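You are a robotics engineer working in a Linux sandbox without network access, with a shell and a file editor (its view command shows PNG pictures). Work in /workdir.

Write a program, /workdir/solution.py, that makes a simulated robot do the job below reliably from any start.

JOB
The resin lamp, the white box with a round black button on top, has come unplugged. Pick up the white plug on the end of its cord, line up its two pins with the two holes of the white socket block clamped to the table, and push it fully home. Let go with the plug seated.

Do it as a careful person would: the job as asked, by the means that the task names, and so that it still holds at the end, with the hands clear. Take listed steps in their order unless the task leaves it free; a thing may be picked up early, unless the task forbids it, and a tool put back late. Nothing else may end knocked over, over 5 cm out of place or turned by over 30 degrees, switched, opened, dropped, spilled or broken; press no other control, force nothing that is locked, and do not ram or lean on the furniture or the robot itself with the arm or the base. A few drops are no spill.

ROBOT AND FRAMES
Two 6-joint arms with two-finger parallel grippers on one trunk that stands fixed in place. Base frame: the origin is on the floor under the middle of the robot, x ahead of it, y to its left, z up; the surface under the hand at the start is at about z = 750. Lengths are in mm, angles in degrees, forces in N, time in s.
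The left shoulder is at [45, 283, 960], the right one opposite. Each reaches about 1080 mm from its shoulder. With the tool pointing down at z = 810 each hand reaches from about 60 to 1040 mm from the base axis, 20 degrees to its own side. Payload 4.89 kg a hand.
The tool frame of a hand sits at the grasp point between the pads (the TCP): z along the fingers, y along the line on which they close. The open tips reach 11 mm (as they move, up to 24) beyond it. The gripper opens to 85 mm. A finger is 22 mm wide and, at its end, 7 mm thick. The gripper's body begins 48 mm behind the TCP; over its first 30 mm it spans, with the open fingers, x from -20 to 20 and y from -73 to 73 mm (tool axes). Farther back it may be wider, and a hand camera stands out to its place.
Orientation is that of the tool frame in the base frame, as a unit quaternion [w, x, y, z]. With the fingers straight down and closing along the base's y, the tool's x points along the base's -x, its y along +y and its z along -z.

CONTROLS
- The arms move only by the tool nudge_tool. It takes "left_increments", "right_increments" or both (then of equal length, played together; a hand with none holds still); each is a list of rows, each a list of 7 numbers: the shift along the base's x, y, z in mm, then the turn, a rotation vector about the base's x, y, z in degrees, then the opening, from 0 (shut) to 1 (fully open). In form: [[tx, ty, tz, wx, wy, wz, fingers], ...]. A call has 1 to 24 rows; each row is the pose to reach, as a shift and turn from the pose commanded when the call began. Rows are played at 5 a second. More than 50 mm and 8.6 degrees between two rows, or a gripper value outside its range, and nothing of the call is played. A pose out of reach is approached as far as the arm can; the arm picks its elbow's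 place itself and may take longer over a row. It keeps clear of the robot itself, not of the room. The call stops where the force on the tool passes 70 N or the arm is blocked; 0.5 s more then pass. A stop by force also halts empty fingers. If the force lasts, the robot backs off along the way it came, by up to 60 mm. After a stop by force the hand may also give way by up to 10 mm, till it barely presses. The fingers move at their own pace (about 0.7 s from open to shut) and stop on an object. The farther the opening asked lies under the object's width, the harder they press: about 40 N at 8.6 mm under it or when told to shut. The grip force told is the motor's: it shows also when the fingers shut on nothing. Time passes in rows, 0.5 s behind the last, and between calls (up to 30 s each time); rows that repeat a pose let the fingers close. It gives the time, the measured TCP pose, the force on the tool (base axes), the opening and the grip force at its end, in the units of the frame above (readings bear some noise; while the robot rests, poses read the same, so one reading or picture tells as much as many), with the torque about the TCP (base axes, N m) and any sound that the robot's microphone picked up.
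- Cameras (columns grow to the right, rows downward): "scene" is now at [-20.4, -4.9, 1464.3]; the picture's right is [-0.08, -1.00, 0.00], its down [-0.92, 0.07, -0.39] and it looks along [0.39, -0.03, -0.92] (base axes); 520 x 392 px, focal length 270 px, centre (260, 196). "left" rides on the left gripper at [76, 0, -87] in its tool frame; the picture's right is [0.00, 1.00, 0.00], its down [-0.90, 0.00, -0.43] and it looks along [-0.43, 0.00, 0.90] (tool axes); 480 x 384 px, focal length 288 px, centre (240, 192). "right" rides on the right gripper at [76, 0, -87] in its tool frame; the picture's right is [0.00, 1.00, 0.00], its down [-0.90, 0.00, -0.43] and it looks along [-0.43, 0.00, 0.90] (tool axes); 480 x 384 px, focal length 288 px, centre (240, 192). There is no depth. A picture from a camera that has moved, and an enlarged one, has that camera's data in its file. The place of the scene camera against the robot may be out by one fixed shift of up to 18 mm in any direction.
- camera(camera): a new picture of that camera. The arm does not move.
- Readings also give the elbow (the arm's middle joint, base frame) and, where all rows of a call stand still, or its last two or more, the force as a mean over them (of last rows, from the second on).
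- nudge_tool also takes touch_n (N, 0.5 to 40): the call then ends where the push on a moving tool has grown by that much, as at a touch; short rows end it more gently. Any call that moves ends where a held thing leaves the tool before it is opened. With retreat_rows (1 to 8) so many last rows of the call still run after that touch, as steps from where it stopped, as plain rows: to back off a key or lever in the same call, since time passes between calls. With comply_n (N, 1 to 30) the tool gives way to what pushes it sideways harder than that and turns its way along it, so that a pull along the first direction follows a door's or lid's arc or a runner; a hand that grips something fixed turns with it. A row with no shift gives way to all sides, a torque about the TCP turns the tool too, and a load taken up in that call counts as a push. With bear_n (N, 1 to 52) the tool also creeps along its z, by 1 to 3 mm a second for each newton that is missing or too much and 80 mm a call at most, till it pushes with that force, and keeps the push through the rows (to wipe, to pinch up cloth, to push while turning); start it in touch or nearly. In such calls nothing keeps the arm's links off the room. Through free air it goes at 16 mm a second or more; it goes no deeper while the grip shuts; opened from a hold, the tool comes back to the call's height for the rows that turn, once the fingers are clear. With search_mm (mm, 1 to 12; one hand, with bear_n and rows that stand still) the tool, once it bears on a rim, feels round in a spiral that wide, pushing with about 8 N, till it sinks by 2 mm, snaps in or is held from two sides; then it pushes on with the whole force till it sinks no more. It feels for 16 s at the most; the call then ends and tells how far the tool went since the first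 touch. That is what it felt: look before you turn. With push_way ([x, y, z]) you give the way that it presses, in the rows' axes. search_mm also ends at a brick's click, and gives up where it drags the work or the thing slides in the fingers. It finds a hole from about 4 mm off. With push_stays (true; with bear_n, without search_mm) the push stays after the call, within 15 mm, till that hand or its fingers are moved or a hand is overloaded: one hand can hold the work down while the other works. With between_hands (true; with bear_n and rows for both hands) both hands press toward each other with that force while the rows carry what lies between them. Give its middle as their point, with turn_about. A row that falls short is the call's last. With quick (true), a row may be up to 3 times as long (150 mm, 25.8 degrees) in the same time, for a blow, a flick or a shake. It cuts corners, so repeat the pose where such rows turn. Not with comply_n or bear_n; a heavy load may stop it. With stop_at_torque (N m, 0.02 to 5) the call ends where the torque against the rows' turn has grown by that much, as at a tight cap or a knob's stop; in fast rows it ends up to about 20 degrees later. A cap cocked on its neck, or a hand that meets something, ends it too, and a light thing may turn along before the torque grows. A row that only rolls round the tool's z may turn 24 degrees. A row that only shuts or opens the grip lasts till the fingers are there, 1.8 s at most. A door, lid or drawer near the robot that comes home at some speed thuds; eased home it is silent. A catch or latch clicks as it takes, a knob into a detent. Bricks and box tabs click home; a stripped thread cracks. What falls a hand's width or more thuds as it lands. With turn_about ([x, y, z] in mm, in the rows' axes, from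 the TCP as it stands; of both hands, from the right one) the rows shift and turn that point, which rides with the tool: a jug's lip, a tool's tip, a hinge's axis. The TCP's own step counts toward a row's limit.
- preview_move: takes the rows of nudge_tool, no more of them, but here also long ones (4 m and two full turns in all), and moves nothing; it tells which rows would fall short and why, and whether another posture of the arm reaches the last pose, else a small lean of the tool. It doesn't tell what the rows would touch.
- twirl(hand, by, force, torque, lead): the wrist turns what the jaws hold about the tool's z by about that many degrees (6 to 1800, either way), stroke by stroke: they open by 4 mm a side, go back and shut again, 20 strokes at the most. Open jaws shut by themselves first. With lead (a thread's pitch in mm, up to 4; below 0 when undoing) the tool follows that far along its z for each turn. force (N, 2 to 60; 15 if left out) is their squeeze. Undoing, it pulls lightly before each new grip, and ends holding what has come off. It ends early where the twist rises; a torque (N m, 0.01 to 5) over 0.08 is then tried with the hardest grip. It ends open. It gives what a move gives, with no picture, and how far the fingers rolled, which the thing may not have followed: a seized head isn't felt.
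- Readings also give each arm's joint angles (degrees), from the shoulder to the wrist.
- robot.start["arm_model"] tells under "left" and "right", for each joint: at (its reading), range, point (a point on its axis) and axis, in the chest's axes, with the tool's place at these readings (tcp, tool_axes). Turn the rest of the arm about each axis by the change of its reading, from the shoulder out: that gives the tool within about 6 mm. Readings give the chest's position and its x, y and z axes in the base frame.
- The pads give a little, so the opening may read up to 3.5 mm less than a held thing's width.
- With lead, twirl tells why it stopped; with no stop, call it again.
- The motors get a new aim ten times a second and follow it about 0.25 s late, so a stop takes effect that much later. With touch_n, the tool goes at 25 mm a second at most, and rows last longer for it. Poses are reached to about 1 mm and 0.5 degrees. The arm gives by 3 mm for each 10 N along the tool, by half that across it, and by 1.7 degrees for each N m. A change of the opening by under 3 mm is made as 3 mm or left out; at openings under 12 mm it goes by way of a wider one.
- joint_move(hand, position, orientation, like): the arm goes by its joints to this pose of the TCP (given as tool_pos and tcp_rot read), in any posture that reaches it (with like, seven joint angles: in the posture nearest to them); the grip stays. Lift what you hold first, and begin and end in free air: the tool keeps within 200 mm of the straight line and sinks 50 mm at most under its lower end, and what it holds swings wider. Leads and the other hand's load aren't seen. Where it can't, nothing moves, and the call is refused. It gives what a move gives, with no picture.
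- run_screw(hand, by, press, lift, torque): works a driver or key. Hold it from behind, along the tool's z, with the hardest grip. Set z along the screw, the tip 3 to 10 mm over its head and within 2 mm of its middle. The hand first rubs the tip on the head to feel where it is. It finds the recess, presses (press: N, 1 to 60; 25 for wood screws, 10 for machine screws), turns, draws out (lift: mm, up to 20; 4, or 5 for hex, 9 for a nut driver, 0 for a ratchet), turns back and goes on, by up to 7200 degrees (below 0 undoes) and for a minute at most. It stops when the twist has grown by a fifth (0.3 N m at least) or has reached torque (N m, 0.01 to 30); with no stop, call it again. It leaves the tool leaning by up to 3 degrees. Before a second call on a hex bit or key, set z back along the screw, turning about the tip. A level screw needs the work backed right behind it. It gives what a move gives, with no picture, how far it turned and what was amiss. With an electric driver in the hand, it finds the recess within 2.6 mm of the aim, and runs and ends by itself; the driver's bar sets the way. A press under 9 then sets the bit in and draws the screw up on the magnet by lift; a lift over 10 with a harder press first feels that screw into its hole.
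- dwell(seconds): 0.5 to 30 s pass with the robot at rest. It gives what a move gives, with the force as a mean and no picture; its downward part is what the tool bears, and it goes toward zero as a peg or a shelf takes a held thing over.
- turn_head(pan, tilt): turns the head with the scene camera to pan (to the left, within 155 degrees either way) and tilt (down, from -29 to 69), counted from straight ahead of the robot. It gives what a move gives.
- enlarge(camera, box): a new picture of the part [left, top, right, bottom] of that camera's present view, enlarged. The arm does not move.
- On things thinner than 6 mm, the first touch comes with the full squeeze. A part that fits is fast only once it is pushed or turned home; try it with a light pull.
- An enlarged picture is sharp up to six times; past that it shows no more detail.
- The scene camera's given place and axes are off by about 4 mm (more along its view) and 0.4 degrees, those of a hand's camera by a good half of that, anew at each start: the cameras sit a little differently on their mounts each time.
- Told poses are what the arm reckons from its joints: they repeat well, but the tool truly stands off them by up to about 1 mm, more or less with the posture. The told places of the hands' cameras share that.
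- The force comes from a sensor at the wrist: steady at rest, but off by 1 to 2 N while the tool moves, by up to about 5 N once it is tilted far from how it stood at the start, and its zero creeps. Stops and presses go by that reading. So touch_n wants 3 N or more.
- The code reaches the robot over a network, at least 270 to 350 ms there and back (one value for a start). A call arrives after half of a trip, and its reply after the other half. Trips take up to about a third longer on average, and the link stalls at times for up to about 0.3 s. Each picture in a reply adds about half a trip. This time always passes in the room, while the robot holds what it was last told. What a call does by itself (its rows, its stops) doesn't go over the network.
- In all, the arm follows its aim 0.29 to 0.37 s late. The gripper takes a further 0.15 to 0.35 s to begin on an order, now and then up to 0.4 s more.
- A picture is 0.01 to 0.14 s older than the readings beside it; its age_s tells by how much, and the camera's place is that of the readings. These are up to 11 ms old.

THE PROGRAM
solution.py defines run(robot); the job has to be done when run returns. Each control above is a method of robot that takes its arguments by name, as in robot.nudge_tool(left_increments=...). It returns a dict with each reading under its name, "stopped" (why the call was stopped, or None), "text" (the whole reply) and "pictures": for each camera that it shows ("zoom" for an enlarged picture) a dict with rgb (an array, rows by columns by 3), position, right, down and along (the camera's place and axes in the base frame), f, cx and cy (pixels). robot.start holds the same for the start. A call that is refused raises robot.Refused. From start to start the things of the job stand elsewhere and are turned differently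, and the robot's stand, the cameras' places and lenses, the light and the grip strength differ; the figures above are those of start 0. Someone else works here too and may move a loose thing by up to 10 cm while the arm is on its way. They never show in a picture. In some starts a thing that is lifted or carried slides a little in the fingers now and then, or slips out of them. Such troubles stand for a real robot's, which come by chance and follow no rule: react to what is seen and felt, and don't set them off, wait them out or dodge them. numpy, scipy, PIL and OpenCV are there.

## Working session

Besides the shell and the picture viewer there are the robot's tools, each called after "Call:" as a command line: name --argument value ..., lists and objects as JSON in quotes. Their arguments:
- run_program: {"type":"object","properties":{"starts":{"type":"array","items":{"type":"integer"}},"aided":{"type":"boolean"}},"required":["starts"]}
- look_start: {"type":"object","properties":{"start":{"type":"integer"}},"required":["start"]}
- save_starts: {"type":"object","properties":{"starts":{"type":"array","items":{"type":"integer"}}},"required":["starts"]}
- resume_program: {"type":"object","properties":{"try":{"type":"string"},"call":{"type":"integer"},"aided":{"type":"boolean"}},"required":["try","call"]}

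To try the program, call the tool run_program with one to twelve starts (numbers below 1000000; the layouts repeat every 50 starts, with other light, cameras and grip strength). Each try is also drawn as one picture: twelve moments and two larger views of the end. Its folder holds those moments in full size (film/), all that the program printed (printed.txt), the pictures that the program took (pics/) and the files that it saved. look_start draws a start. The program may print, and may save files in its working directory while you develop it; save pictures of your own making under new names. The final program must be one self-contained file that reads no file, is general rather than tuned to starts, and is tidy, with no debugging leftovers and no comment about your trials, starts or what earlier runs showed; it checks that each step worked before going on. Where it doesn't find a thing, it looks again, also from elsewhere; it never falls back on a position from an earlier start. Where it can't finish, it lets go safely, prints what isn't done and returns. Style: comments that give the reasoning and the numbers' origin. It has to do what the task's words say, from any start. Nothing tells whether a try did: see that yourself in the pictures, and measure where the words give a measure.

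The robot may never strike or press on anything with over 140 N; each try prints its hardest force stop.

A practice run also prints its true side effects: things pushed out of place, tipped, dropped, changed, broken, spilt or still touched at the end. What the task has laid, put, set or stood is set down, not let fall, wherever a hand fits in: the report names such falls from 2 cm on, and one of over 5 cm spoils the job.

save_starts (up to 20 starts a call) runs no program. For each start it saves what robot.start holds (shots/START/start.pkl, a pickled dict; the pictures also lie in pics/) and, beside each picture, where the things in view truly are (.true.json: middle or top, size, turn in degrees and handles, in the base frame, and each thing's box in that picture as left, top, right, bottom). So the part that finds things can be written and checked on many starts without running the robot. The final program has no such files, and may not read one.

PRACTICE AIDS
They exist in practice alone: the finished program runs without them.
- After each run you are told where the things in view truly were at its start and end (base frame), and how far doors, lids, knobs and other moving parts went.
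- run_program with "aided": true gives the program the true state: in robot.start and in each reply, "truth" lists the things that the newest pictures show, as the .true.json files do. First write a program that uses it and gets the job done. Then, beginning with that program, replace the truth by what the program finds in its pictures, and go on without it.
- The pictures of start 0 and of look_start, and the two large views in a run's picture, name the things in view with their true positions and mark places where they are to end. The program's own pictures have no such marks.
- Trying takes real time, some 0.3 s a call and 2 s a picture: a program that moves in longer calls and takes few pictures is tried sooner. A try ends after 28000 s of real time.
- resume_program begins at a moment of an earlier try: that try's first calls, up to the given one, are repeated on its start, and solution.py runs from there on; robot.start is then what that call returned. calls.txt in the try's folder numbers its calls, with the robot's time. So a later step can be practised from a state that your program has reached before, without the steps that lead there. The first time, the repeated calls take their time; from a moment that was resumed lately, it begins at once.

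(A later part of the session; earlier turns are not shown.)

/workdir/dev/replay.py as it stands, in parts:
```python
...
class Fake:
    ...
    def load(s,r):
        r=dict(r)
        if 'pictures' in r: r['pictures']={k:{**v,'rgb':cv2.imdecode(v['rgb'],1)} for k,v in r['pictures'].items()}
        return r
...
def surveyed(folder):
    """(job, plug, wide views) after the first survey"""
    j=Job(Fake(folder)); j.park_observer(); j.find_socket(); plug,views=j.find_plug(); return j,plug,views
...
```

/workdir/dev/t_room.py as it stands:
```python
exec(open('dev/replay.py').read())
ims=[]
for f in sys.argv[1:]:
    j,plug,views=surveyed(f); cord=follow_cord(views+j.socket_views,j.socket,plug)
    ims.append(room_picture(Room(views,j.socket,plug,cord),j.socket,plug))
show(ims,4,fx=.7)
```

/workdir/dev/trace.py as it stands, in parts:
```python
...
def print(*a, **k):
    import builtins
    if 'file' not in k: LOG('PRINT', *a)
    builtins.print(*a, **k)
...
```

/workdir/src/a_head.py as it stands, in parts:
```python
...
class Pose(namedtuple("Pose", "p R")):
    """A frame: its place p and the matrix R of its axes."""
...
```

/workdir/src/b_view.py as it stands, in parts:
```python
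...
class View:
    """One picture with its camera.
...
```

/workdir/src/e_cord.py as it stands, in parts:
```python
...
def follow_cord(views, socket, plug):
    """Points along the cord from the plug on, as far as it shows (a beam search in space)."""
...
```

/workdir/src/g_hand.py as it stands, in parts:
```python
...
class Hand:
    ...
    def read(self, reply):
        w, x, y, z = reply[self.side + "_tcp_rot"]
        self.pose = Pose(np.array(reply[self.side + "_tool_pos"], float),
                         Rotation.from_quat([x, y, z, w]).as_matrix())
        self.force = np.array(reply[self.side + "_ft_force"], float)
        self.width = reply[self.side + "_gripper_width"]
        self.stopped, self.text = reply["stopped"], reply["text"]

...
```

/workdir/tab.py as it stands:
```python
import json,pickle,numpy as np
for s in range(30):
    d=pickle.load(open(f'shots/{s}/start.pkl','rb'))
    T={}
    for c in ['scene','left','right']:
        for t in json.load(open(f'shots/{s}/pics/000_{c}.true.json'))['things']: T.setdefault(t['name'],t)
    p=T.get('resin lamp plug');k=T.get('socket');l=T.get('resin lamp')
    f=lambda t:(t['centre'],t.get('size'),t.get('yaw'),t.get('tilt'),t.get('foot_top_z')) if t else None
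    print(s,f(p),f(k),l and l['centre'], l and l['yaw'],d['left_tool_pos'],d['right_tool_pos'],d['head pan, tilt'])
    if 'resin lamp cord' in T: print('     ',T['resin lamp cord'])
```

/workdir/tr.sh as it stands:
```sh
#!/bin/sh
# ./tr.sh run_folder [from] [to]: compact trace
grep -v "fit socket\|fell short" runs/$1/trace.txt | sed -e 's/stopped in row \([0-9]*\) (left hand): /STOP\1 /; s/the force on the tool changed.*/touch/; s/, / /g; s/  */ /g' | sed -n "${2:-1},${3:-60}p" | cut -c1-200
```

```bash
cd /workdir && ./tr.sh 011_start5 1 200; ./tr.sh 011_start13 1 200;  ./tr.sh 011_start26 1 200
```

```text
 22.5 socket True [305.5 109.6 793. ] hd-0.1 z[-0. -0.] mount [ 0.9 0.1 0.6 -0.2 -0. -0.1]
 56.7 find_plug [637.5 243.6 778. ] [613.7 268.6 776.2] hd178.9 z[55.8 0.6] 0.39
 80.7 find_plug [721.5 21.6 778. ] [741.1 15. 757.5] hd36.5 z[50.3 -1. ] 0.46
 112.5 find_plug [721.5 12.6 778. ] [739.2 25.5 749.2] hd-176.2 z[50.1 5.7] 0.4
 137.1 find_plug [412.5 -68.4 778. ] [394.3 -87.2 783.7] hd-75.3 z[ -6.5 -51.3] 0.15
 167.8 find_plug [346.5 27.6 778. ] [352.7 27.3 776.1] hd-91.4 z[-32.3 0.7] 0.98
 167.8 plan caught False 312 bulge -109 w 36.0 58.0 cost 23.0 11.8 tool [-5.1 15.6 14. ] pick [-17.1 -2.3 -12.2] place [-17.3 31. -6.9] cord 179 False
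 186.1 #115 l 8 {'touch_n': 6} [355.4 50.0 853.4] F [0.3 0.4 -0.1] T [-0.06 0.03 -0.02] w 58.5 0.0 
 186.1 fit plug_outlines 0.97 [-0.8 0.8 0.3] 
 190.1 #117 l 7 {'touch_n': 6} [356.5 33.5 796.9] F [-0.1 0.7 -0.2] T [-0.08 -0.01 -0.01] w 58.5 0.1 
 192.5 #118 l 1 {} [356.6 33.6 797.1] F [-0.3 0.1 -0.4] T [-0.03 -0.06 0.0] w 42.1 43.8 
 192.5 PRINT Starting over: the fingers did not close on the plug.
 227.1 find_plug [637.5 243.6 778. ] [613.8 268.9 768.8] hd-0.6 z[56. 0.5] 0.34
 251.5 find_plug [721.5 21.6 778. ] [739.1 25.4 750. ] hd-174.8 z[50.2 5. ] 0.43
 283.2 find_plug [721.5 12.6 778. ] [740.9 14.8 757.9] hd-14.6 z[-46.1 -10.5] 0.42
 308.1 find_plug [412.5 -68.4 778. ] [395.9 -84.3 784.9] hd90.2 z[ 29.3 -13. ] 0.14
 339.1 find_plug [346.5 27.6 778. ] [352.5 27.9 775.4] hd-91.4 z[-33.5 0.7] 0.92
 339.1 plan caught False 312 bulge -108 w 36.0 48.0 cost 25.0 194.0 tool [ 5.8 10. 15.9] pick [ 19.9 -24.7 -173.4] place [-19.8 -10.2 1.7] cord 0 True
 352.9 #220 l 9 {'touch_n': 6} [326.3 2.1 844.6] F [-1.1 -2.2 1.6] T [0.2 -0.03 0.14] w 48.4 0.0 
 352.9 fit plug_outlines 0.98 [-0.2 -0.5 0.5] 
 355.8 #222 l 7 {'touch_n': 6} [337.3 11.4 822.4] F [-1.5 -2.0 0.6] T [0.22 -0.14 0.09] w 48.4 0.0 STOP4 touch
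 355.8 PRINT Starting over: the fingers met something on the way to the plug.
 394.9 find_plug [ 487.5 -221.4 778. ] [ 472.3 -209.9 803. ] hd91.5 z[-57.2 -1.4] 0.33
 420.1 find_plug [721.5 21.6 778. ] [740.8 14.9 757.3] hd-17.2 z[-46.4 -11.4] 0.45
 452.0 find_plug [721.5 12.6 778. ] [740.7 14.6 757.5] hd-12.8 z[-46.1 -10. ] 0.41
 476.8 find_plug [412.5 -71.4 778. ] [394.1 -88. 788.6] hd-86.7 z[-10. -25.2] 0.15
 507.3 find_plug [346.5 27.6 778. ] [352.2 27.6 775. ] hd-91.2 z[-34.4 0.8] 0.93
 507.3 plan caught False 312 bulge -107 w 36.0 48.0 cost 25.0 135.7 tool [ 5.8 10. 15.9] pick [ 19.7 -25.7 -172.9] place [-19.8 -10.2 1.7] cord 0 True
 521.6 #325 l 9 {'touch_n': 6} [325.6 2.8 843.9] F [-1.3 -2.4 0.7] T [0.27 -0.12 0.14] w 48.4 0.1 
 521.6 fit plug_outlines 0.98 [-0.4 -0.6 0.6] 
 525.2 #327 l 7 {'touch_n': 6} [344.5 18.0 804.6] F [-0.8 -1.8 0.5] T [0.2 -0.08 0.1] w 48.4 0.1 STOP6 touch
 525.2 PRINT Starting over: the fingers met something on the way to the plug.
 564.0 find_plug [ 487.5 -224.4 778. ] [ 468.6 -218.5 804.6] hd2.3 z[ 2.3 -57.3] 0.37
 588.7 find_plug [721.5 21.6 778. ] [740.7 14.9 757.8] hd164.4 z[45.9 10.1] 0.43
 621.0 find_plug [721.5 12.6 778. ] [740.7 14.9 758.3] hd165.3 z[46.3 10.6] 0.41
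 645.9 find_plug [412.5 -74.4 778. ] [392.5 -91. 781.9] hd-98.4 z[-5.4 41.1] 0.14
 677.0 find_plug [346.5 24.6 778. ] [352.4 27.4 775.3] hd-89.9 z[-34.1 -0.1] 0.98
 677.0 plan caught False 312 bulge -105 w 36.0 48.0 cost 25.0 112.8 tool [ 5.8 10. 15.9] pick [ 20.4 -24.8 -171.8] place [-19.8 -10.2 1.7] cord 0 True
 690.4 #430 l 9 {'touch_n': 6} [326.8 1.6 844.6] F [-1.6 -2.1 0.9] T [0.21 -0.14 0.11] w 48.4 0.1 
 690.4 fit plug_outlines 0.98 [-0.4 -0.6 0.4] 
 694.4 #432 l 7 {'touch_n': 6} [349.9 21.2 794.4] F [-1.5 -1.6 2.2] T [0.18 -0.07 0.13] w 48.4 0.0 
 696.6 #433 l 1 {} [350.0 20.7 795.7] F [-3.1 -1.6 6.1] T [0.14 -0.12 0.09] w 39.5 42.9 
 696.6 grip 0.91 slid [ 1.1 1.4 -2.5] [0.6 5.3 1.6] tips [ 67.4 -81.5 -41.8] tilt [-34.6 -4.9] hd -85.5 
 701.5 #435 l 7 {'touch_n': 8} [350.2 21.4 876.4] F [-1.3 -2.6 0.2] T [0.26 -0.13 0.12] w 38.0 43.0 
 701.5 grip 0.85 slid [ 0.5 1.2 -4.1] [ 0.7 10.5 1.6] tips [ 68.1 -77.4 37.6] tilt [-34.1 -10.1] hd -82.4 
 708.2 #437 l 22 {'touch_n': 8} [301.0 114.5 874.3] F [-0.5 -0.7 -0.8] T [0.15 0.03 -0.05] w 38.0 43.1 
 710.8 #438 l 8 {'touch_n': 8} [296.6 111.0 883.9] F [-0.7 -0.3 -1.0] T [0.06 0.01 -0.06] w 38.0 43.1 
 710.8 grip 0.92 slid [-1. 1.7 -4.3] [ 0.4 10.9 0.2] tips [-0.5 -1.9 38.8] tilt [-0.2 0.1] hd 88.2 
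 718.4 #441 r 4 {'touch_n': 6} [304.4 -82.5 923.7] F [-2.0 1.7 -2.0] T [0.01 -0.21 -0.18] w 85.3 0.0 
 718.4 grip 0.78 slid [-1.3 0.6 -5.3] [ 0.4 12.5 0.3] tips [ 0.6 -2.9 37.8] tilt [-0.1 1.8] hd 88.3 side
 722.1 #444 l 4 {'touch_n': 14} [295.8 112.3 850.1] F [-0.6 -1.0 -0.4] T [0.17 0.01 -0.01] w 38.0 42.7 
 722.1 grip 0.85 slid [-1.1 0.3 -5.2] [ 0.6 10.6 0. ] tips [0. 1.2 4. ] tilt [ 0.2 -1.6] hd 89.9 side
 724.5 #447 l 2 {'touch_n': 14} [295.8 112.3 850.0] F [-0.2 -0.6 -0.7] T [0.1 0.04 -0.04] w 38.0 42.3 
 724.5 grip 0.8 slid [-1.1 0.4 -5.3] [ 0.7 10.7 -0. ] tips [-0.2 0.1 3.9] tilt [ 0.3 -0.4] hd 89.8 side
 728.4 #450 l 10 {'touch_n': 7} [295.9 112.4 839.3] F [0.2 -0.3 -1.0] T [0.08 -0.1 -0.03] w 38.0 42.1 STOP9 touch
 728.4 grip 0.77 slid [-1.3 0.5 -4.7] [ 1.4 12.3 -0.1] tips [-0.5 -0.9 -6.2] tilt [0.9 1.2] hd 89.8 side
 732.1 #453 l 8 {'bear_n': 40 'push_way': [0 0 -1]} [295.8 112.5 826.2] F [-5.9 3.8 39.0] T [0.49 0.16 -0.13] w 38.0 42.9 ['heard: snap']
 736.8 seen_gap -0.39
 736.8 PRINT The plug is home.
 742.8 cpu 45
 23.4 socket True [254.5 59.4 792.8] hd0.1 z[0. 0.] mount [ 0.3 0.3 -1.9 -0.2 0. -0.1]
 55.7 find_plug [ 436.5 -277.6 777.8] [ 405. -265.4 784.4] hd90.7 z[ 0.3 -57.2] 0.42
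 81.9 find_plug [628.5 301.4 777.8] [649. 290.3 769. ] hd-144.0 z[57.2 0.1] 0.36
 115.0 find_plug [667.5 -37.6 777.8] [691.3 -37.3 748.5] hd-176.7 z[44.5 6.5] 0.43
 139.9 find_plug [ 370.5 -121.6 777.8] [ 364.9 -141.8 791.6] hd-171.8 z[ 2.3 -57.2] 0.19
 169.7 find_plug [325.5 61.4 777.8] [324.3 64.6 781.2] hd17.0 z[-1. 2.7] 0.92
 169.7 plan caught True 30 bulge -1 w 7.0 29.0 cost 45.0 3.5 tool [ 0. -33. 21.5] pick [ -2.7 -1. -73. ] place [-0. 0. 0.1] cord 0 True
 182.4 #114 l 8 {'touch_n': 6} [332.9 37.4 864.1] F [0.1 -0.2 0.4] T [0.04 0.01 0.02] w 29.2 0.1 
 182.4 fit plug_outlines 0.99 [-0.3 0.3 0.8] 
 186.3 #116 l 7 {'touch_n': 6} [333.0 34.4 805.2] F [-0.4 -0.5 0.4] T [0.09 -0.05 0.04] w 29.2 0.0 
 188.2 #117 l 1 {} [333.9 34.4 805.3] F [0.6 -0.5 0.6] T [0.06 -0.14 0.01] w 4.4 43.6 
 188.2 grip 0.88 slid [-1.3 0.1 0.3] [0.1 4.1 2.1] tips [ 67.4 3.3 -41.2] tilt [3. 3.8] hd 18.8 
 191.9 #119 l 5 {'touch_n': 14} [322.4 48.2 850.1] F [-2.8 0.7 -10.0] T [0.19 0.03 -0.02] w 4.4 43.7 
 191.9 grip 0.85 slid [ 1. -0.1 -1.8] [-2.7 21.9 -4.5] tips [49.1 14.2 4. ] tilt [19.4 10. ] hd 10.6 
 196.4 #121 l 15 {'touch_n': 14} [314.5 51.5 851.4] F [-3.1 -2.6 -11.7] T [-0.07 0.3 0.0] w 4.8 43.6 
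 196.4 grip 0.85 slid [ 4.6 -0.2 -3.2] [ -1.8 39.1 -15. ] tips [23.9 -7.3 8.8] tilt [ 3.2 17.7] hd 80.4 
 204.0 #124 r 4 {'touch_n': 6} [253.9 -132.7 923.3] F [0.9 0.4 1.2] T [-0.22 0.04 0.01] w 85.2 0.1 
 204.0 grip 0.89 slid [ 4.5 -0.2 -3.3] [ -1.6 38.4 -14.5] tips [23.9 -7. 8.5] tilt [ 3.2 17. ] hd 80.9 side
 207.1 #127 l 5 {'touch_n': 14} [291.1 48.9 848.2] F [1.4 -0.8 -3.8] T [-0.02 0.08 0.04] w 4.4 44.2 
 207.1 grip 0.94 slid [ 2.4 0.5 -2.1] [-1.5 34.9 -9.8] tips [1.8 0.2 5.5] tilt [-1.1 -4.1] hd 94.2 side
 209.6 #130 l 3 {'touch_n': 14} [289.6 49.9 846.9] F [1.7 -0.2 -0.9] T [-0.02 0.0 0.01] w 4.4 44.3 
 209.6 grip 0.9 slid [ 0.1 0.8 -1.9] [-2. 26.9 -4.6] tips [0.6 2.4 3.4] tilt [-1. -8.2] hd 95.1 side
 212.1 #133 l 3 {'touch_n': 14} [289.2 51.3 848.5] F [1.0 -0.3 -0.3] T [0.05 -0.02 0.01] w 4.4 43.5 
 212.1 grip 0.92 slid [-1.3 0.7 -2.5] [-2.5 21.2 -1.4] tips [0.5 1.7 3.4] tilt [-0.9 -5.9] hd 93.2 side
 214.6 #136 l 3 {'touch_n': 14} [289.1 53.4 850.2] F [1.7 -0.7 0.6] T [0.04 -0.05 -0.02] w 4.4 43.8 
 214.6 grip 0.76 slid [-1.8 0.4 -2.9] [-2.9 19.5 -0.6] tips [0.4 1.1 4.4] tilt [-0.4 -1.9] hd 90.7 side
 217.0 #139 l 2 {'touch_n': 14} [288.9 54.0 849.6] F [1.0 0.2 0.5] T [0.0 -0.05 -0.01] w 4.4 43.8 
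 217.0 grip 0.88 slid [-2.5 0.2 -2.7] [-2.9 17.6 1. ] tips [0.4 0.9 3.6] tilt [-0.4 -1.9] hd 91.2 side
 220.5 #142 l 10 {'touch_n': 7} [290.0 52.6 841.6] F [1.1 0.1 2.0] T [0.08 -0.06 0.0] w 4.8 44.1 STOP9 touch
 220.5 grip 0.88 slid [-3.1 0.7 -0.2] [-0.1 16.8 3.2] tips [-0.5 -1.6 -2. ] tilt [ 2.3 -2.6] hd 93.8 side
 222.8 #145 l 2 {} [289.0 53.2 845.1] F [0.7 0.5 0.8] T [0.02 -0.05 0.01] w 4.8 43.7 
 224.3 #146 l 3 {'touch_n': 14} [288.2 54.9 849.2] F [1.3 0.0 -1.3] T [0.02 0.05 0.01] w 4.8 43.7 
 224.3 grip 0.85 slid [-4.3 -0. -4.1] [-6.8 18.5 4.4] tips [ 4.3 -0.5 0.2] tilt [-6.6 1.9] hd 90.1 side
 226.8 #149 l 3 {'touch_n': 14} [290.1 52.9 849.1] F [1.1 0.2 0.5] T [0.01 -0.04 0.0] w 4.4 43.7 
 226.8 grip 0.9 slid [-5.3 -1.1 -7.4] [-14.1 18.3 5.9] tips [ 4.8 -0.6 0.6] tilt [-7.7 0.1] hd 90.4 side
 229.3 #152 l 3 {'touch_n': 14} [293.2 53.5 848.1] F [1.0 0.5 1.4] T [-0.02 -0.1 0.01] w 4.4 43.5 
 229.3 grip 0.92 slid [ -8. -2.6 -10.5] [-19.2 13.4 11.4] tips [4.4 1.3 0.4] tilt [-5.9 -5.1] hd 94.4 side
 231.8 #155 l 3 {'touch_n': 14} [294.0 53.9 848.4] F [-0.1 1.1 2.1] T [-0.07 -0.21 0.01] w 4.8 44.0 
 231.8 grip 0.77 slid [ -8.5 -3.6 -12.2] [-21.9 9.3 12.3] tips [2.1 2. 2.2] tilt [-3.3 -4.2] hd 90.2 side
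 234.3 #158 l 2 {'touch_n': 14} [294.6 56.1 847.9] F [-0.1 0.5 3.1] T [0.02 -0.27 -0.01] w 4.4 44.0 
 234.3 grip 0.78 slid [ -7.9 -3.8 -12.2] [-22.3 8.1 12.3] tips [0.2 1.4 3.6] tilt [-0.4 -0.9] hd 89.6 side
 237.9 #161 l 10 {'touch_n': 7} [296.2 56.2 840.4] F [0.1 0.9 2.6] T [-0.06 -0.17 0.03] w 4.4 43.8 STOP9 touch
 243.0 #162 l 8 {'bear_n': 15 'push_way': [0 0 -1] 'search_mm': 4} [299.0 54.9 833.6] F [-2.7 0.3 2.5] T [-0.06 -0.15 0.03] w 4.4 43.8 STOP8 it sank and bears again or is held from two sides; the comm
 243.0 grip 0.79 slid [-8.3 -2.1 -7.4] [-13.9 12.4 11.5] tips [-0.6 -2.4 -4.8] tilt [8.9 2. ] hd 90.4 side
 248.1 seen_gap 14.34
 251.2 #169 l 6 {} [254.6 59.7 880.6] F [0.2 -0.5 -0.3] T [0.08 0.02 0.0] w 0.0 36.1 
 254.2 #170 l 11 {'touch_n': 5} [254.5 59.4 855.1] F [-0.8 0.1 -0.1] T [-0.01 -0.11 0.01] w 0.0 35.7 STOP11 touch
 256.7 #171 l 8 {'bear_n': 42 'push_way': [0 0 -1]} [253.2 59.3 840.7] F [-13.4 8.0 42.8] T [0.22 0.22 0.07] w 0.0 34.1 ['heard: snap']
 258.8 #172 l 6 {} [255.9 59.4 891.2] F [-0.5 -0.1 -0.8] T [0.04 -0.07 0.0] w 0.0 35.1 
 260.7 seen_gap -0.25
 260.7 PRINT The plug is home.
 263.2 cpu 12
 22.8 socket True [306.2 60.2 792.6] hd0.0 z[-0. -0.] mount [ 2.3 1.6 -4.8 -0. 0.1 0. ]
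 57.4 find_plug [677.2 296.2 777.6] [700.7 286.9 761.5] hd-19.7 z[-55.9 -0.1] 0.34
 81.1 find_plug [635.2 197.2 777.6] [616. 217.3 782.5] hd-88.4 z[-57.2 -2.9] 0.29
 115.2 find_plug [722.2 -33.8 777.6] [741.8 -34.4 757.8] hd32.7 z[49.3 0.1] 0.4
 139.9 find_plug [ 413.2 -117.8 777.6] [ 392.1 -137.8 782.7] hd94.4 z[10.7 32.7] 0.13
 171.7 find_plug [332.2 137.2 777.6] [323.3 142.1 780.6] hd47.6 z[-2.1 -3. ] 0.81
 171.7 plan caught True 114 bulge 30 w 36.0 58.0 cost 12.0 118.2 tool [ 3. 7. 16.9] pick [ -4.4 4.6 -42.3] place [-10. -0. 0.] cord 0 True
 186.0 #115 l 8 {'touch_n': 6} [324.6 152.5 857.8] F [0.1 0.7 -0.1] T [-0.11 0.02 0.0] w 58.4 0.1 
 186.0 fit plug_outlines 0.9 [ 0.1 -0.1 0.4] 
 190.1 #117 l 8 {'touch_n': 6} [319.3 148.8 798.0] F [0.0 0.5 -0.2] T [-0.1 0.0 0.01] w 58.4 0.1 
 192.3 #118 l 1 {} [319.4 148.6 798.4] F [0.0 0.5 -0.3] T [-0.1 0.02 -0.02] w 37.7 43.2 
 192.3 grip 0.95 slid [ 1. -0.6 -0.2] [ 0.3 4.1 -0.3] tips [ 17.7 81.6 -42.4] tilt [0.9 1.2] hd 47.9 
 194.9 #120 l 5 {'touch_n': 14} [321.6 141.6 813.1] F [0.2 0.5 3.6] T [-0.14 0.02 0.01] w 36.4 39.1 STOP2 touch
 194.9 grip 0.94 slid [ 1.1 -0.2 -1.1] [ 1.7 7.9 -0.4] tips [ 17.8 73.8 -28.4] tilt [4.4 3.4] hd 48.2 
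 198.3 #122 l 4 {'touch_n': 14} [326.8 117.2 845.2] F [-0.4 0.0 -4.8] T [0.06 0.16 -0.08] w 36.4 38.9 
 198.3 grip 0.93 slid [ 0.4 -0.6 -1.1] [ 2.1 7.9 -0.4] tips [25.6 50.7 3.6] tilt [1.3 0.8] hd 47.6 
 202.3 #124 l 8 {'touch_n': 14} [323.7 60.2 848.3] F [-1.3 1.3 -2.2] T [-0.05 0.2 -0.04] w 36.0 38.2 
 202.3 grip 0.92 slid [-0.1 -1. -1.4] [ 6.8 9.4 -0.9] tips [23.5 -1.4 6.5] tilt [4.7 1.6] hd 89.9 
 210.0 #127 r 4 {'touch_n': 6} [307.5 -132.7 923.1] F [-0.8 -0.1 1.2] T [-0.15 -0.06 -0.01] w 85.3 0.0 
 210.0 grip 0.87 slid [-0.1 -1.2 -2. ] [ 7.3 8.5 -1. ] tips [23.4 -0.8 5.9] tilt [5.3 0.7] hd 89.7 side
 213.6 #130 l 3 {'touch_n': 14} [295.8 60.5 845.4] F [0.5 0.6 -2.6] T [0.05 0.26 -0.04] w 36.0 38.4 
 213.6 grip 0.82 slid [ 0. -0.9 -2.3] [ 8. 8.8 -1.1] tips [-0.3 0.2 3.5] tilt [0.4 0.2] hd 90.1 side
 217.4 #133 l 10 {'touch_n': 7} [295.7 60.5 836.1] F [0.6 0.7 -0.8] T [0.03 0.13 -0.03] w 36.0 38.3 STOP9 touch
 217.4 grip 0.8 slid [-0.2 -1. -1.7] [ 7.9 10.7 -1.2] tips [-0.2 -1.1 -5.1] tilt [0.2 2.1] hd 90.0 side
 221.3 #136 l 8 {'bear_n': 40 'push_way': [0 0 -1]} [295.6 60.0 821.8] F [-5.2 7.4 35.4] T [0.39 0.15 -0.04] w 36.0 38.4 ['heard: snap']
 225.8 seen_gap -0.22
 225.8 PRINT The plug is home.
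 232.1 cpu 10
```

View /workdir/runs/011_start4/pics/022_left.png

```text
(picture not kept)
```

```bash
cd /workdir
time python dev/t_room.py runs/011_start4 runs/011_start5 runs/011_start13 runs/011_start26 runs/011_start10; ls runs/011_start5/pics | sed -n '100,140p' | tr '\n' ' '
```

```text
094_zoom.png 097_left.json 097_left.png 099_left.json 099_left.png 100_zoom.json 100_zoom.png 103_left.json 103_left.png 105_left.json 105_left.png 106_zoom.json 106_zoom.png 109_left.json 109_left.png 111_left.json 111_left.png 112_zoom.json 112_zoom.png 115_left.json 115_left.png 117_left.json 117_left.png 118_zoom.json 118_zoom.png 121_left.json 121_left.png 123_left.json 123_left.png 124_zoom.json 124_zoom.png 126_left.json 126_left.png 129_left.json 129_left.png 130_zoom.json 130_zoom.png 132_left.json 132_left.png 134_left.json 134_left.png 
real	0m39.485s
user	0m38.820s
sys	0m0.620s
```

View /workdir/pics/a.png

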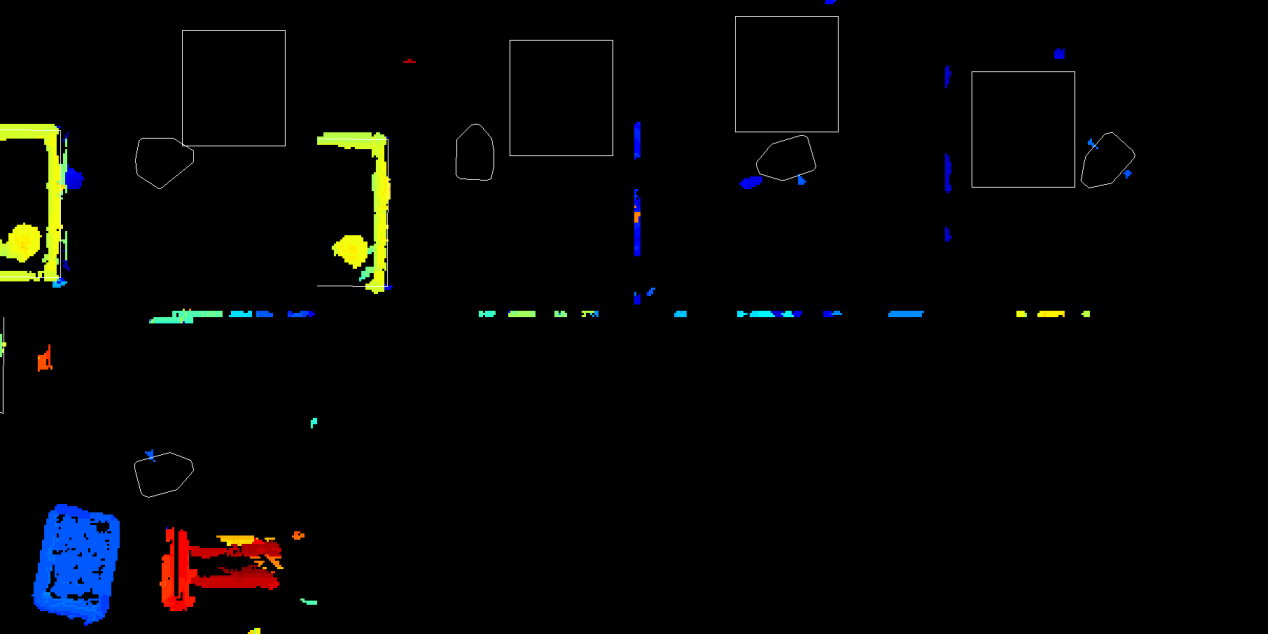

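```bash
cd /workdir && mkdir -p surv && cat > dev/freeze.py <<'E'
"""python dev/freeze.py runs/NNN_startK ...: keeps the first survey of each try in surv/K.pkl"""
exec(open('dev/replay.py').read())
def pack(v): return dict(png=cv2.imencode('.png',v.rgb)[1],told=tuple(v.told),mount=v.mount.copy(),f=v.f,centre=v.centre,unhidden=cv2.imencode('.png',v.unhidden)[1])
for f in sys.argv[1:]:
    try: j,plug,views=surveyed(f)
    except (End,Trouble) as e: print(f,'no survey',e); continue
    cord=follow_cord(views+j.socket_views,j.socket,plug)
    pickle.dump(dict(socket=tuple(j.socket),plug=tuple(plug),cord=cord,views=[pack(v) for v in views],sviews=[pack(v) for v in j.socket_views]),open('surv/%d.pkl'%(int(f.split('start')[1])%50),'wb'))
E
cat >> dev/common.py <<'E'
def unpack(d):
    p,R=d['told']; v=View(dict(rgb=cv2.imdecode(d['png'],1),position=p,right=R[:,0],down=R[:,1],along=R[:,2],f=d['f'],cx=d['centre'][0]+.5,cy=d['centre'][1]+.5),d['mount'])
    v.unhidden=cv2.imdecode(d['unhidden'],0); return v
def frozen(k):
    d=pickle.load(open(f'surv/{k}.pkl','rb')); return Pose(*d['socket']),Pose(*d['plug']),d['cord'],[unpack(v) for v in d['views']],[unpack(v) for v in d['sviews']]
class Arm(Hand):
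    def __init__(s): s.shoulder=np.array([45.,283,960])
E
python dev/freeze.py runs/011_start{4,5,10,13,26}; ls -la surv; python tab.py 2>/dev/null | head -40
```

```text
total 15984
drwxr-xr-x  2 agent agent    4096 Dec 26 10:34 .
drwxr-xr-x 10 agent agent    4096 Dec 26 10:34 ..
-rw-r--r--  1 agent agent 3528619 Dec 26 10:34 10.pkl
-rw-r--r--  1 agent agent 3317468 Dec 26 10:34 13.pkl
-rw-r--r--  1 agent agent 3069289 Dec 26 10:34 26.pkl
-rw-r--r--  1 agent agent 3190058 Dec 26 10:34 4.pkl
-rw-r--r--  1 agent agent 3246881 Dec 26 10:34 5.pkl
0 ([513.0, -11.0, 771.0], [36.0, 40.0, 43.0], -123.0, 1, [750.0, 793.0]) ([355.0, 10.0, 782.0], [84.0, 84.0, 22.0], 90.0, 0, [771.0, 793.0]) [455.0, -240.0, 795.0] 90.0 [553.2, 231.4, 1074.2] [578.9, -251.0, 1075.6] [-4.3, 67.0]
1 ([394.0, 21.0, 771.0], [36.0, 40.0, 43.0], -157.0, 2, [749.0, 794.0]) ([305.0, 60.0, 782.0], [84.0, 84.0, 22.0], 90.0, 0, [771.0, 793.0]) [405.0, -190.0, 795.0] 90.0 [439.5, 415.9, 1067.8] [558.6, -46.0, 1047.6] [-8.7, 62.3]
      {'name': 'resin lamp cord', 'centre': [355.0, 0.0, 762.0], 'corners': [[378.0, 77.0, 783.0], [375.0, -102.0, 770.0], [375.0, -102.0, 770.0], [383.0, 77.0, 770.0]], 'top_z': 792.0, 'box': [213, 190, 270, 216]}
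2 ([402.0, -93.0, 771.0], [36.0, 40.0, 43.0], -135.0, 1, [750.0, 793.0]) ([255.0, 10.0, 782.0], [84.0, 84.0, 22.0], 90.0, 0, [771.0, 793.0]) [355.0, -240.0, 795.0] 90.0 [542.8, 128.5, 1082.0] [587.4, -305.3, 1103.1] [10.9, 65.0]
3 ([303.0, -17.0, 771.0], [36.0, 40.0, 43.0], -17.0, 5, [748.0, 794.0]) ([305.0, 60.0, 782.0], [84.0, 84.0, 22.0], 90.0, 0, [771.0, 793.0]) [405.0, -190.0, 795.0] 90.0 [638.1, 360.5, 1103.3] [577.1, -209.4, 1093.5] [16.2, 68.8]
      {'name': 'resin lamp cord', 'centre': [339.0, -80.0, 803.0], 'corners': [[286.0, -101.0, 817.0], [375.0, -102.0, 770.0], [387.0, -56.0, 764.0], [294.0, -47.0, 780.0]], 'top_z': 844.0, 'box': [299, 172, 323, 197]}
4 ([418.0, 38.0, 772.0], [36.0, 40.0, 43.0], 172.0, 47, [742.0, 802.0]) ([355.0, 110.0, 782.0], [84.0, 84.0, 22.0], 90.0, 0, [771.0, 793.0]) [455.0, -140.0, 795.0] 90.0 [436.5, 540.7, 1096.7] [560.2, 20.4, 1025.4] [12.2, 61.2]
      {'name': 'resin lamp cord', 'centre': [403.0, 43.0, 765.0], 'corners': [[374.0, 71.0, 750.0], [425.0, -52.0, 770.0], [429.0, -47.0, 767.0], [430.0, 104.0, 778.0]], 'top_z': 800.0, 'box': [264, 179, 303, 202]}
5 ([358.0, 28.0, 768.0], [36.0, 40.0, 43.0], -91.0, 35, [739.0, 797.0]) ([305.0, 110.0, 782.0], [84.0, 84.0, 22.0], 90.0, 0, [771.0, 793.0]) [405.0, -140.0, 795.0] 90.0 [529.5, 414.3, 1056.2] [553.0, -92.2, 1031.8] [32.7, 63.5]
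      {'name': 'resin lamp cord', 'centre': [313.0, -3.0, 779.0], 'corners': [[252.0, -1.0, 798.0], [375.0, -52.0, 770.0], [386.0, -23.0, 758.0], [271.0, 32.0, 759.0]], 'top_z': 810.0, 'box': [319, 212, 363, 243]}
6 ([523.0, -87.0, 771.0], [36.0, 40.0, 43.0], -113.0, 0, [750.0, 793.0]) ([255.0, 110.0, 782.0], [84.0, 84.0, 22.0], 90.0, 0, [771.0, 793.0]) [355.0, -140.0, 795.0] 90.0 [550.5, 261.6, 1005.7] [513.9, -216.8, 1042.9] [-12.2, 55.6]
7 ([417.0, -50.0, 771.0], [36.0, 40.0, 43.0], 41.0, 18, [744.0, 797.0]) ([305.0, 10.0, 782.0], [84.0, 84.0, 22.0], 90.0, 0, [771.0, 793.0]) None None [570.7, 177.7, 1070.9] [610.8, -367.9, 1010.8] [5.4, 62.9]
8 ([393.0, 71.0, 771.0], [36.0, 40.0, 43.0], 170.0, 2, [749.0, 794.0]) ([305.0, 110.0, 782.0], [84.0, 84.0, 22.0], 90.0, 0, [771.0, 793.0]) [405.0, -140.0, 795.0] 90.0 [440.0, 546.3, 1018.6] [560.1, 25.7, 1057.2] [10.4, 62.0]
      {'name': 'resin lamp cord', 'centre': [359.0, 49.0, 761.0], 'corners': [[321.0, 14.0, 758.0], [375.0, -52.0, 770.0], [405.0, 125.0, 779.0], [330.0, 76.0, 750.0]], 'top_z': 792.0, 'box': [251, 178, 302, 211]}
9 ([544.0, -137.0, 771.0], [36.0, 40.0, 43.0], 2.0, 3, [749.0, 794.0]) ([305.0, 60.0, 782.0], [84.0, 84.0, 22.0], 90.0, 0, [771.0, 793.0]) [405.0, -190.0, 795.0] 90.0 [540.1, 149.8, 1033.6] [619.2, -287.8, 1095.1] [3.0, 55.2]
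10 ([533.0, 42.0, 771.0], [36.0, 40.0, 43.0], -165.0, 0, [750.0, 793.0]) ([305.0, 60.0, 782.0], [84.0, 84.0, 22.0], 90.0, 0, [771.0, 793.0]) [405.0, -190.0, 795.0] 90.0 [529.2, 334.3, 1056.4] [550.5, -107.4, 1105.5] [7.0, 47.9]
      {'name': 'resin lamp cord', 'centre': [449.0, 21.0, 762.0], 'corners': [[375.0, -102.0, 770.0], [375.0, -102.0, 770.0], [525.0, 82.0, 791.0], [508.0, 105.0, 776.0]], 'top_z': 792.0, 'box': [248, 212, 296, 252]}
11 ([395.0, 39.0, 771.0], [36.0, 40.0, 43.0], 173.0, 0, [750.0, 793.0]) ([255.0, 10.0, 782.0], [84.0, 84.0, 22.0], 90.0, 0, [771.0, 793.0]) [355.0, -240.0, 795.0] 90.0 [558.2, 237.0, 1086.1] [584.5, -251.9, 1012.1] [31.2, 63.1]
12 ([443.0, 72.0, 772.0], [36.0, 40.0, 43.0], -103.0, 3, [749.0, 795.0]) ([355.0, 110.0, 782.0], [84.0, 84.0, 22.0], 90.0, 0, [771.0, 793.0]) [455.0, -140.0, 795.0] 90.0 [417.9, 513.4, 1111.7] [560.5, 12.9, 1092.3] [-4.9, 50.2]
      {'name': 'resin lamp cord', 'centre': [406.0, 43.0, 762.0], 'corners': [[425.0, -52.0, 770.0], [425.0, -52.0, 770.0], [441.0, 101.0, 774.0], [374.0, 71.0, 750.0]], 'top_z': 795.0, 'box': [210, 229, 261, 258]}
13 ([325.0, 65.0, 771.0], [36.0, 40.0, 43.0], 17.0, 4, [749.0, 794.0]) ([255.0, 60.0, 782.0], [84.0, 84.0, 22.0], 90.0, 0, [771.0, 793.0]) [355.0, -190.0, 795.0] 90.0 [490.8, 401.8, 1030.2] [553.5, -63.3, 1106.0] [42.0, 63.8]
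      {'name': 'resin lamp cord', 'centre': [307.0, -11.0, 761.0], 'corners': [[325.0, -102.0, 770.0], [325.0, -102.0, 770.0], [336.0, 40.0, 758.0], [274.0, 22.0, 750.0]], 'top_z': 792.0, 'box': [330, 216, 373, 247]}
14 ([443.0, -29.0, 771.0], [36.0, 40.0, 43.0], 178.0, 2, [749.0, 794.0]) ([355.0, 10.0, 782.0], [84.0, 84.0, 22.0], 90.0, 0, [771.0, 793.0]) [455.0, -240.0, 795.0] 90.0 [689.1, 388.7, 1069.3] [542.7, -141.5, 1041.9] [5.4, 67.8]
      {'name': 'resin lamp cord', 'centre': [408.0, -50.0, 761.0], 'corners': [[371.0, -86.0, 758.0], [425.0, -152.0, 770.0], [450.0, 27.0, 780.0], [380.0, -24.0, 750.0]], 'top_z': 792.0, 'box': [268, 140, 327, 174]}
15 ([496.0, -11.0, 771.0], [36.0, 40.0, 43.0], -83.0, 1, [750.0, 793.0]) ([305.0, 60.0, 782.0], [84.0, 84.0, 22.0], 90.0, 0, [771.0, 793.0]) [405.0, -190.0, 795.0] 90.0 [489.6, 272.3, 1082.8] [528.3, -186.4, 1089.2] [-17.3, 62.6]
      {'name': 'resin lamp cord', 'centre': [408.0, -10.0, 776.0], 'corners': [[375.0, -102.0, 770.0], [375.0, -102.0, 770.0], [467.0, -15.0, 783.0], [391.0, 50.0, 785.0]], 'top_z': 814.0, 'box': [196, 171, 247, 198]}
16 ([491.0, -6.0, 770.0], [36.0, 40.0, 43.0], 80.0, 19, [744.0, 797.0]) ([305.0, 110.0, 782.0], [84.0, 84.0, 22.0], 90.0, 0, [771.0, 793.0]) [405.0, -140.0, 795.0] 90.0 [515.1, 306.1, 1087.9] [544.8, -131.4, 1004.0] [0.6, 64.1]
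      {'name': 'resin lamp cord', 'centre': [479.0, 10.0, 762.0], 'corners': [[375.0, -52.0, 770.0], [375.0, -52.0, 770.0], [561.0, -10.0, 773.0], [539.0, 36.0, 767.0]], 'top_z': 777.0, 'box': [246, 125, 279, 177]}
17 ([583.0, -189.0, 771.0], [36.0, 40.0, 43.0], 159.0, 0, [750.0, 793.0]) ([355.0, 10.0, 782.0], [84.0, 84.0, 22.0], 90.0, 0, [771.0, 793.0]) [455.0, -240.0, 795.0] 90.0 [547.0, 121.8, 1032.4] [523.0, -337.2, 1099.8] [-28.9, 61.5]
      {'name': 'resin lamp cord', 'centre': [535.0, -104.0, 765.0], 'corners': [[425.0, -152.0, 770.0], [593.0, -160.0, 783.0], [610.0, -89.0, 772.0], [467.0, -98.0, 753.0]], 'top_z': 794.0, 'box': [195, 149, 229, 187]}
18 ([338.0, 174.0, 771.0], [36.0, 40.0, 43.0], -100.0, 0, [750.0, 793.0]) ([255.0, 110.0, 782.0], [84.0, 84.0, 22.0], 90.0, 0, [771.0, 793.0]) [355.0, -140.0, 795.0] 90.0 [549.8, 525.8, 1070.1] [556.3, -28.9, 1091.7] [42.9, 56.0]
      {'name': 'resin lamp cord', 'centre': [291.0, 76.0, 784.0], 'corners': [[262.0, 167.0, 797.0], [325.0, -52.0, 770.0], [329.0, -47.0, 767.0], [308.0, 179.0, 783.0]], 'top_z': 798.0, 'box': [288, 228, 350, 270]}
19 ([498.0, 34.0, 767.0], [36.0, 40.0, 43.0], 120.0, 41, [737.0, 796.0]) ([305.0, 110.0, 782.0], [84.0, 84.0, 22.0], 90.0, 0, [771.0, 793.0]) [405.0, -140.0, 795.0] 90.0 [659.8, 355.8, 1007.1] [556.1, -71.1, 1012.5] [20.1, 65.4]
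      {'name': 'resin lamp cord', 'centre': [461.0, 46.0, 759.0], 'corners': [[375.0, -52.0, 770.0], [375.0, -52.0, 770.0], [551.0, 68.0, 753.0], [532.0, 92.0, 763.0]], 'top_z': 770.0, 'box': [284, 142, 314, 187]}
20 ([468.0, -1.0, 771.0], [36.0, 40.0, 43.0], -72.0, 2, [749.0, 794.0]) ([305.0, 10.0, 782.0], [84.0, 84.0, 22.0], 90.0, 0, [771.0, 793.0]) [405.0, -240.0, 795.0] 90.0 [525.0, 293.2, 1105.2] [647.6, -268.5, 1090.4] [-6.4, 66.9]
21 ([496.0, 10.0, 771.0], [36.0, 40.0, 43.0], -13.0, 0, [750.0, 793.0]) ([305.0, 60.0, 782.0], [84.0, 84.0, 22.0], 90.0, 0, [771.0, 793.0]) [405.0, -190.0, 795.0] 90.0 [542.5, 318.8, 1003.4] [529.1, -185.5, 1076.7] [-6.3, 68.8]
      {'name': 'resin lamp cord', 'centre': [417.0, -35.0, 763.0], 'corners': [[370.0, -6.0, 757.0], [375.0, -102.0, 770.0], [489.0, -19.0, 783.0], [408.0, 12.0, 755.0]], 'top_z': 793.0, 'box': [241, 131, 274, 164]}
22 ([438.0, 69.0, 771.0], [36.0, 40.0, 43.0], -116.0, 2, [749.0, 794.0]) ([305.0, 60.0, 782.0], [84.0, 84.0, 22.0], 90.0, 0, [771.0, 793.0]) [405.0, -190.0, 795.0] 90.0 [517.0, 410.5, 1013.8] [552.3, -98.3, 1113.1] [36.1, 68.8]
      {'name': 'resin lamp cord', 'centre': [357.0, 1.0, 764.0], 'corners': [[321.0, -36.0, 761.0], [375.0, -102.0, 770.0], [411.0, 82.0, 783.0], [388.0, 88.0, 789.0]], 'top_z': 791.0, 'box': [325, 161, 373, 204]}
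23 ([488.0, -54.0, 771.0], [36.0, 40.0, 43.0], -131.0, 2, [749.0, 794.0]) ([355.0, 10.0, 782.0], [84.0, 84.0, 22.0], 90.0, 0, [771.0, 793.0]) [455.0, -240.0, 795.0] 90.0 [514.9, 221.7, 1061.6] [531.4, -307.4, 1073.0] [12.2, 60.5]
```

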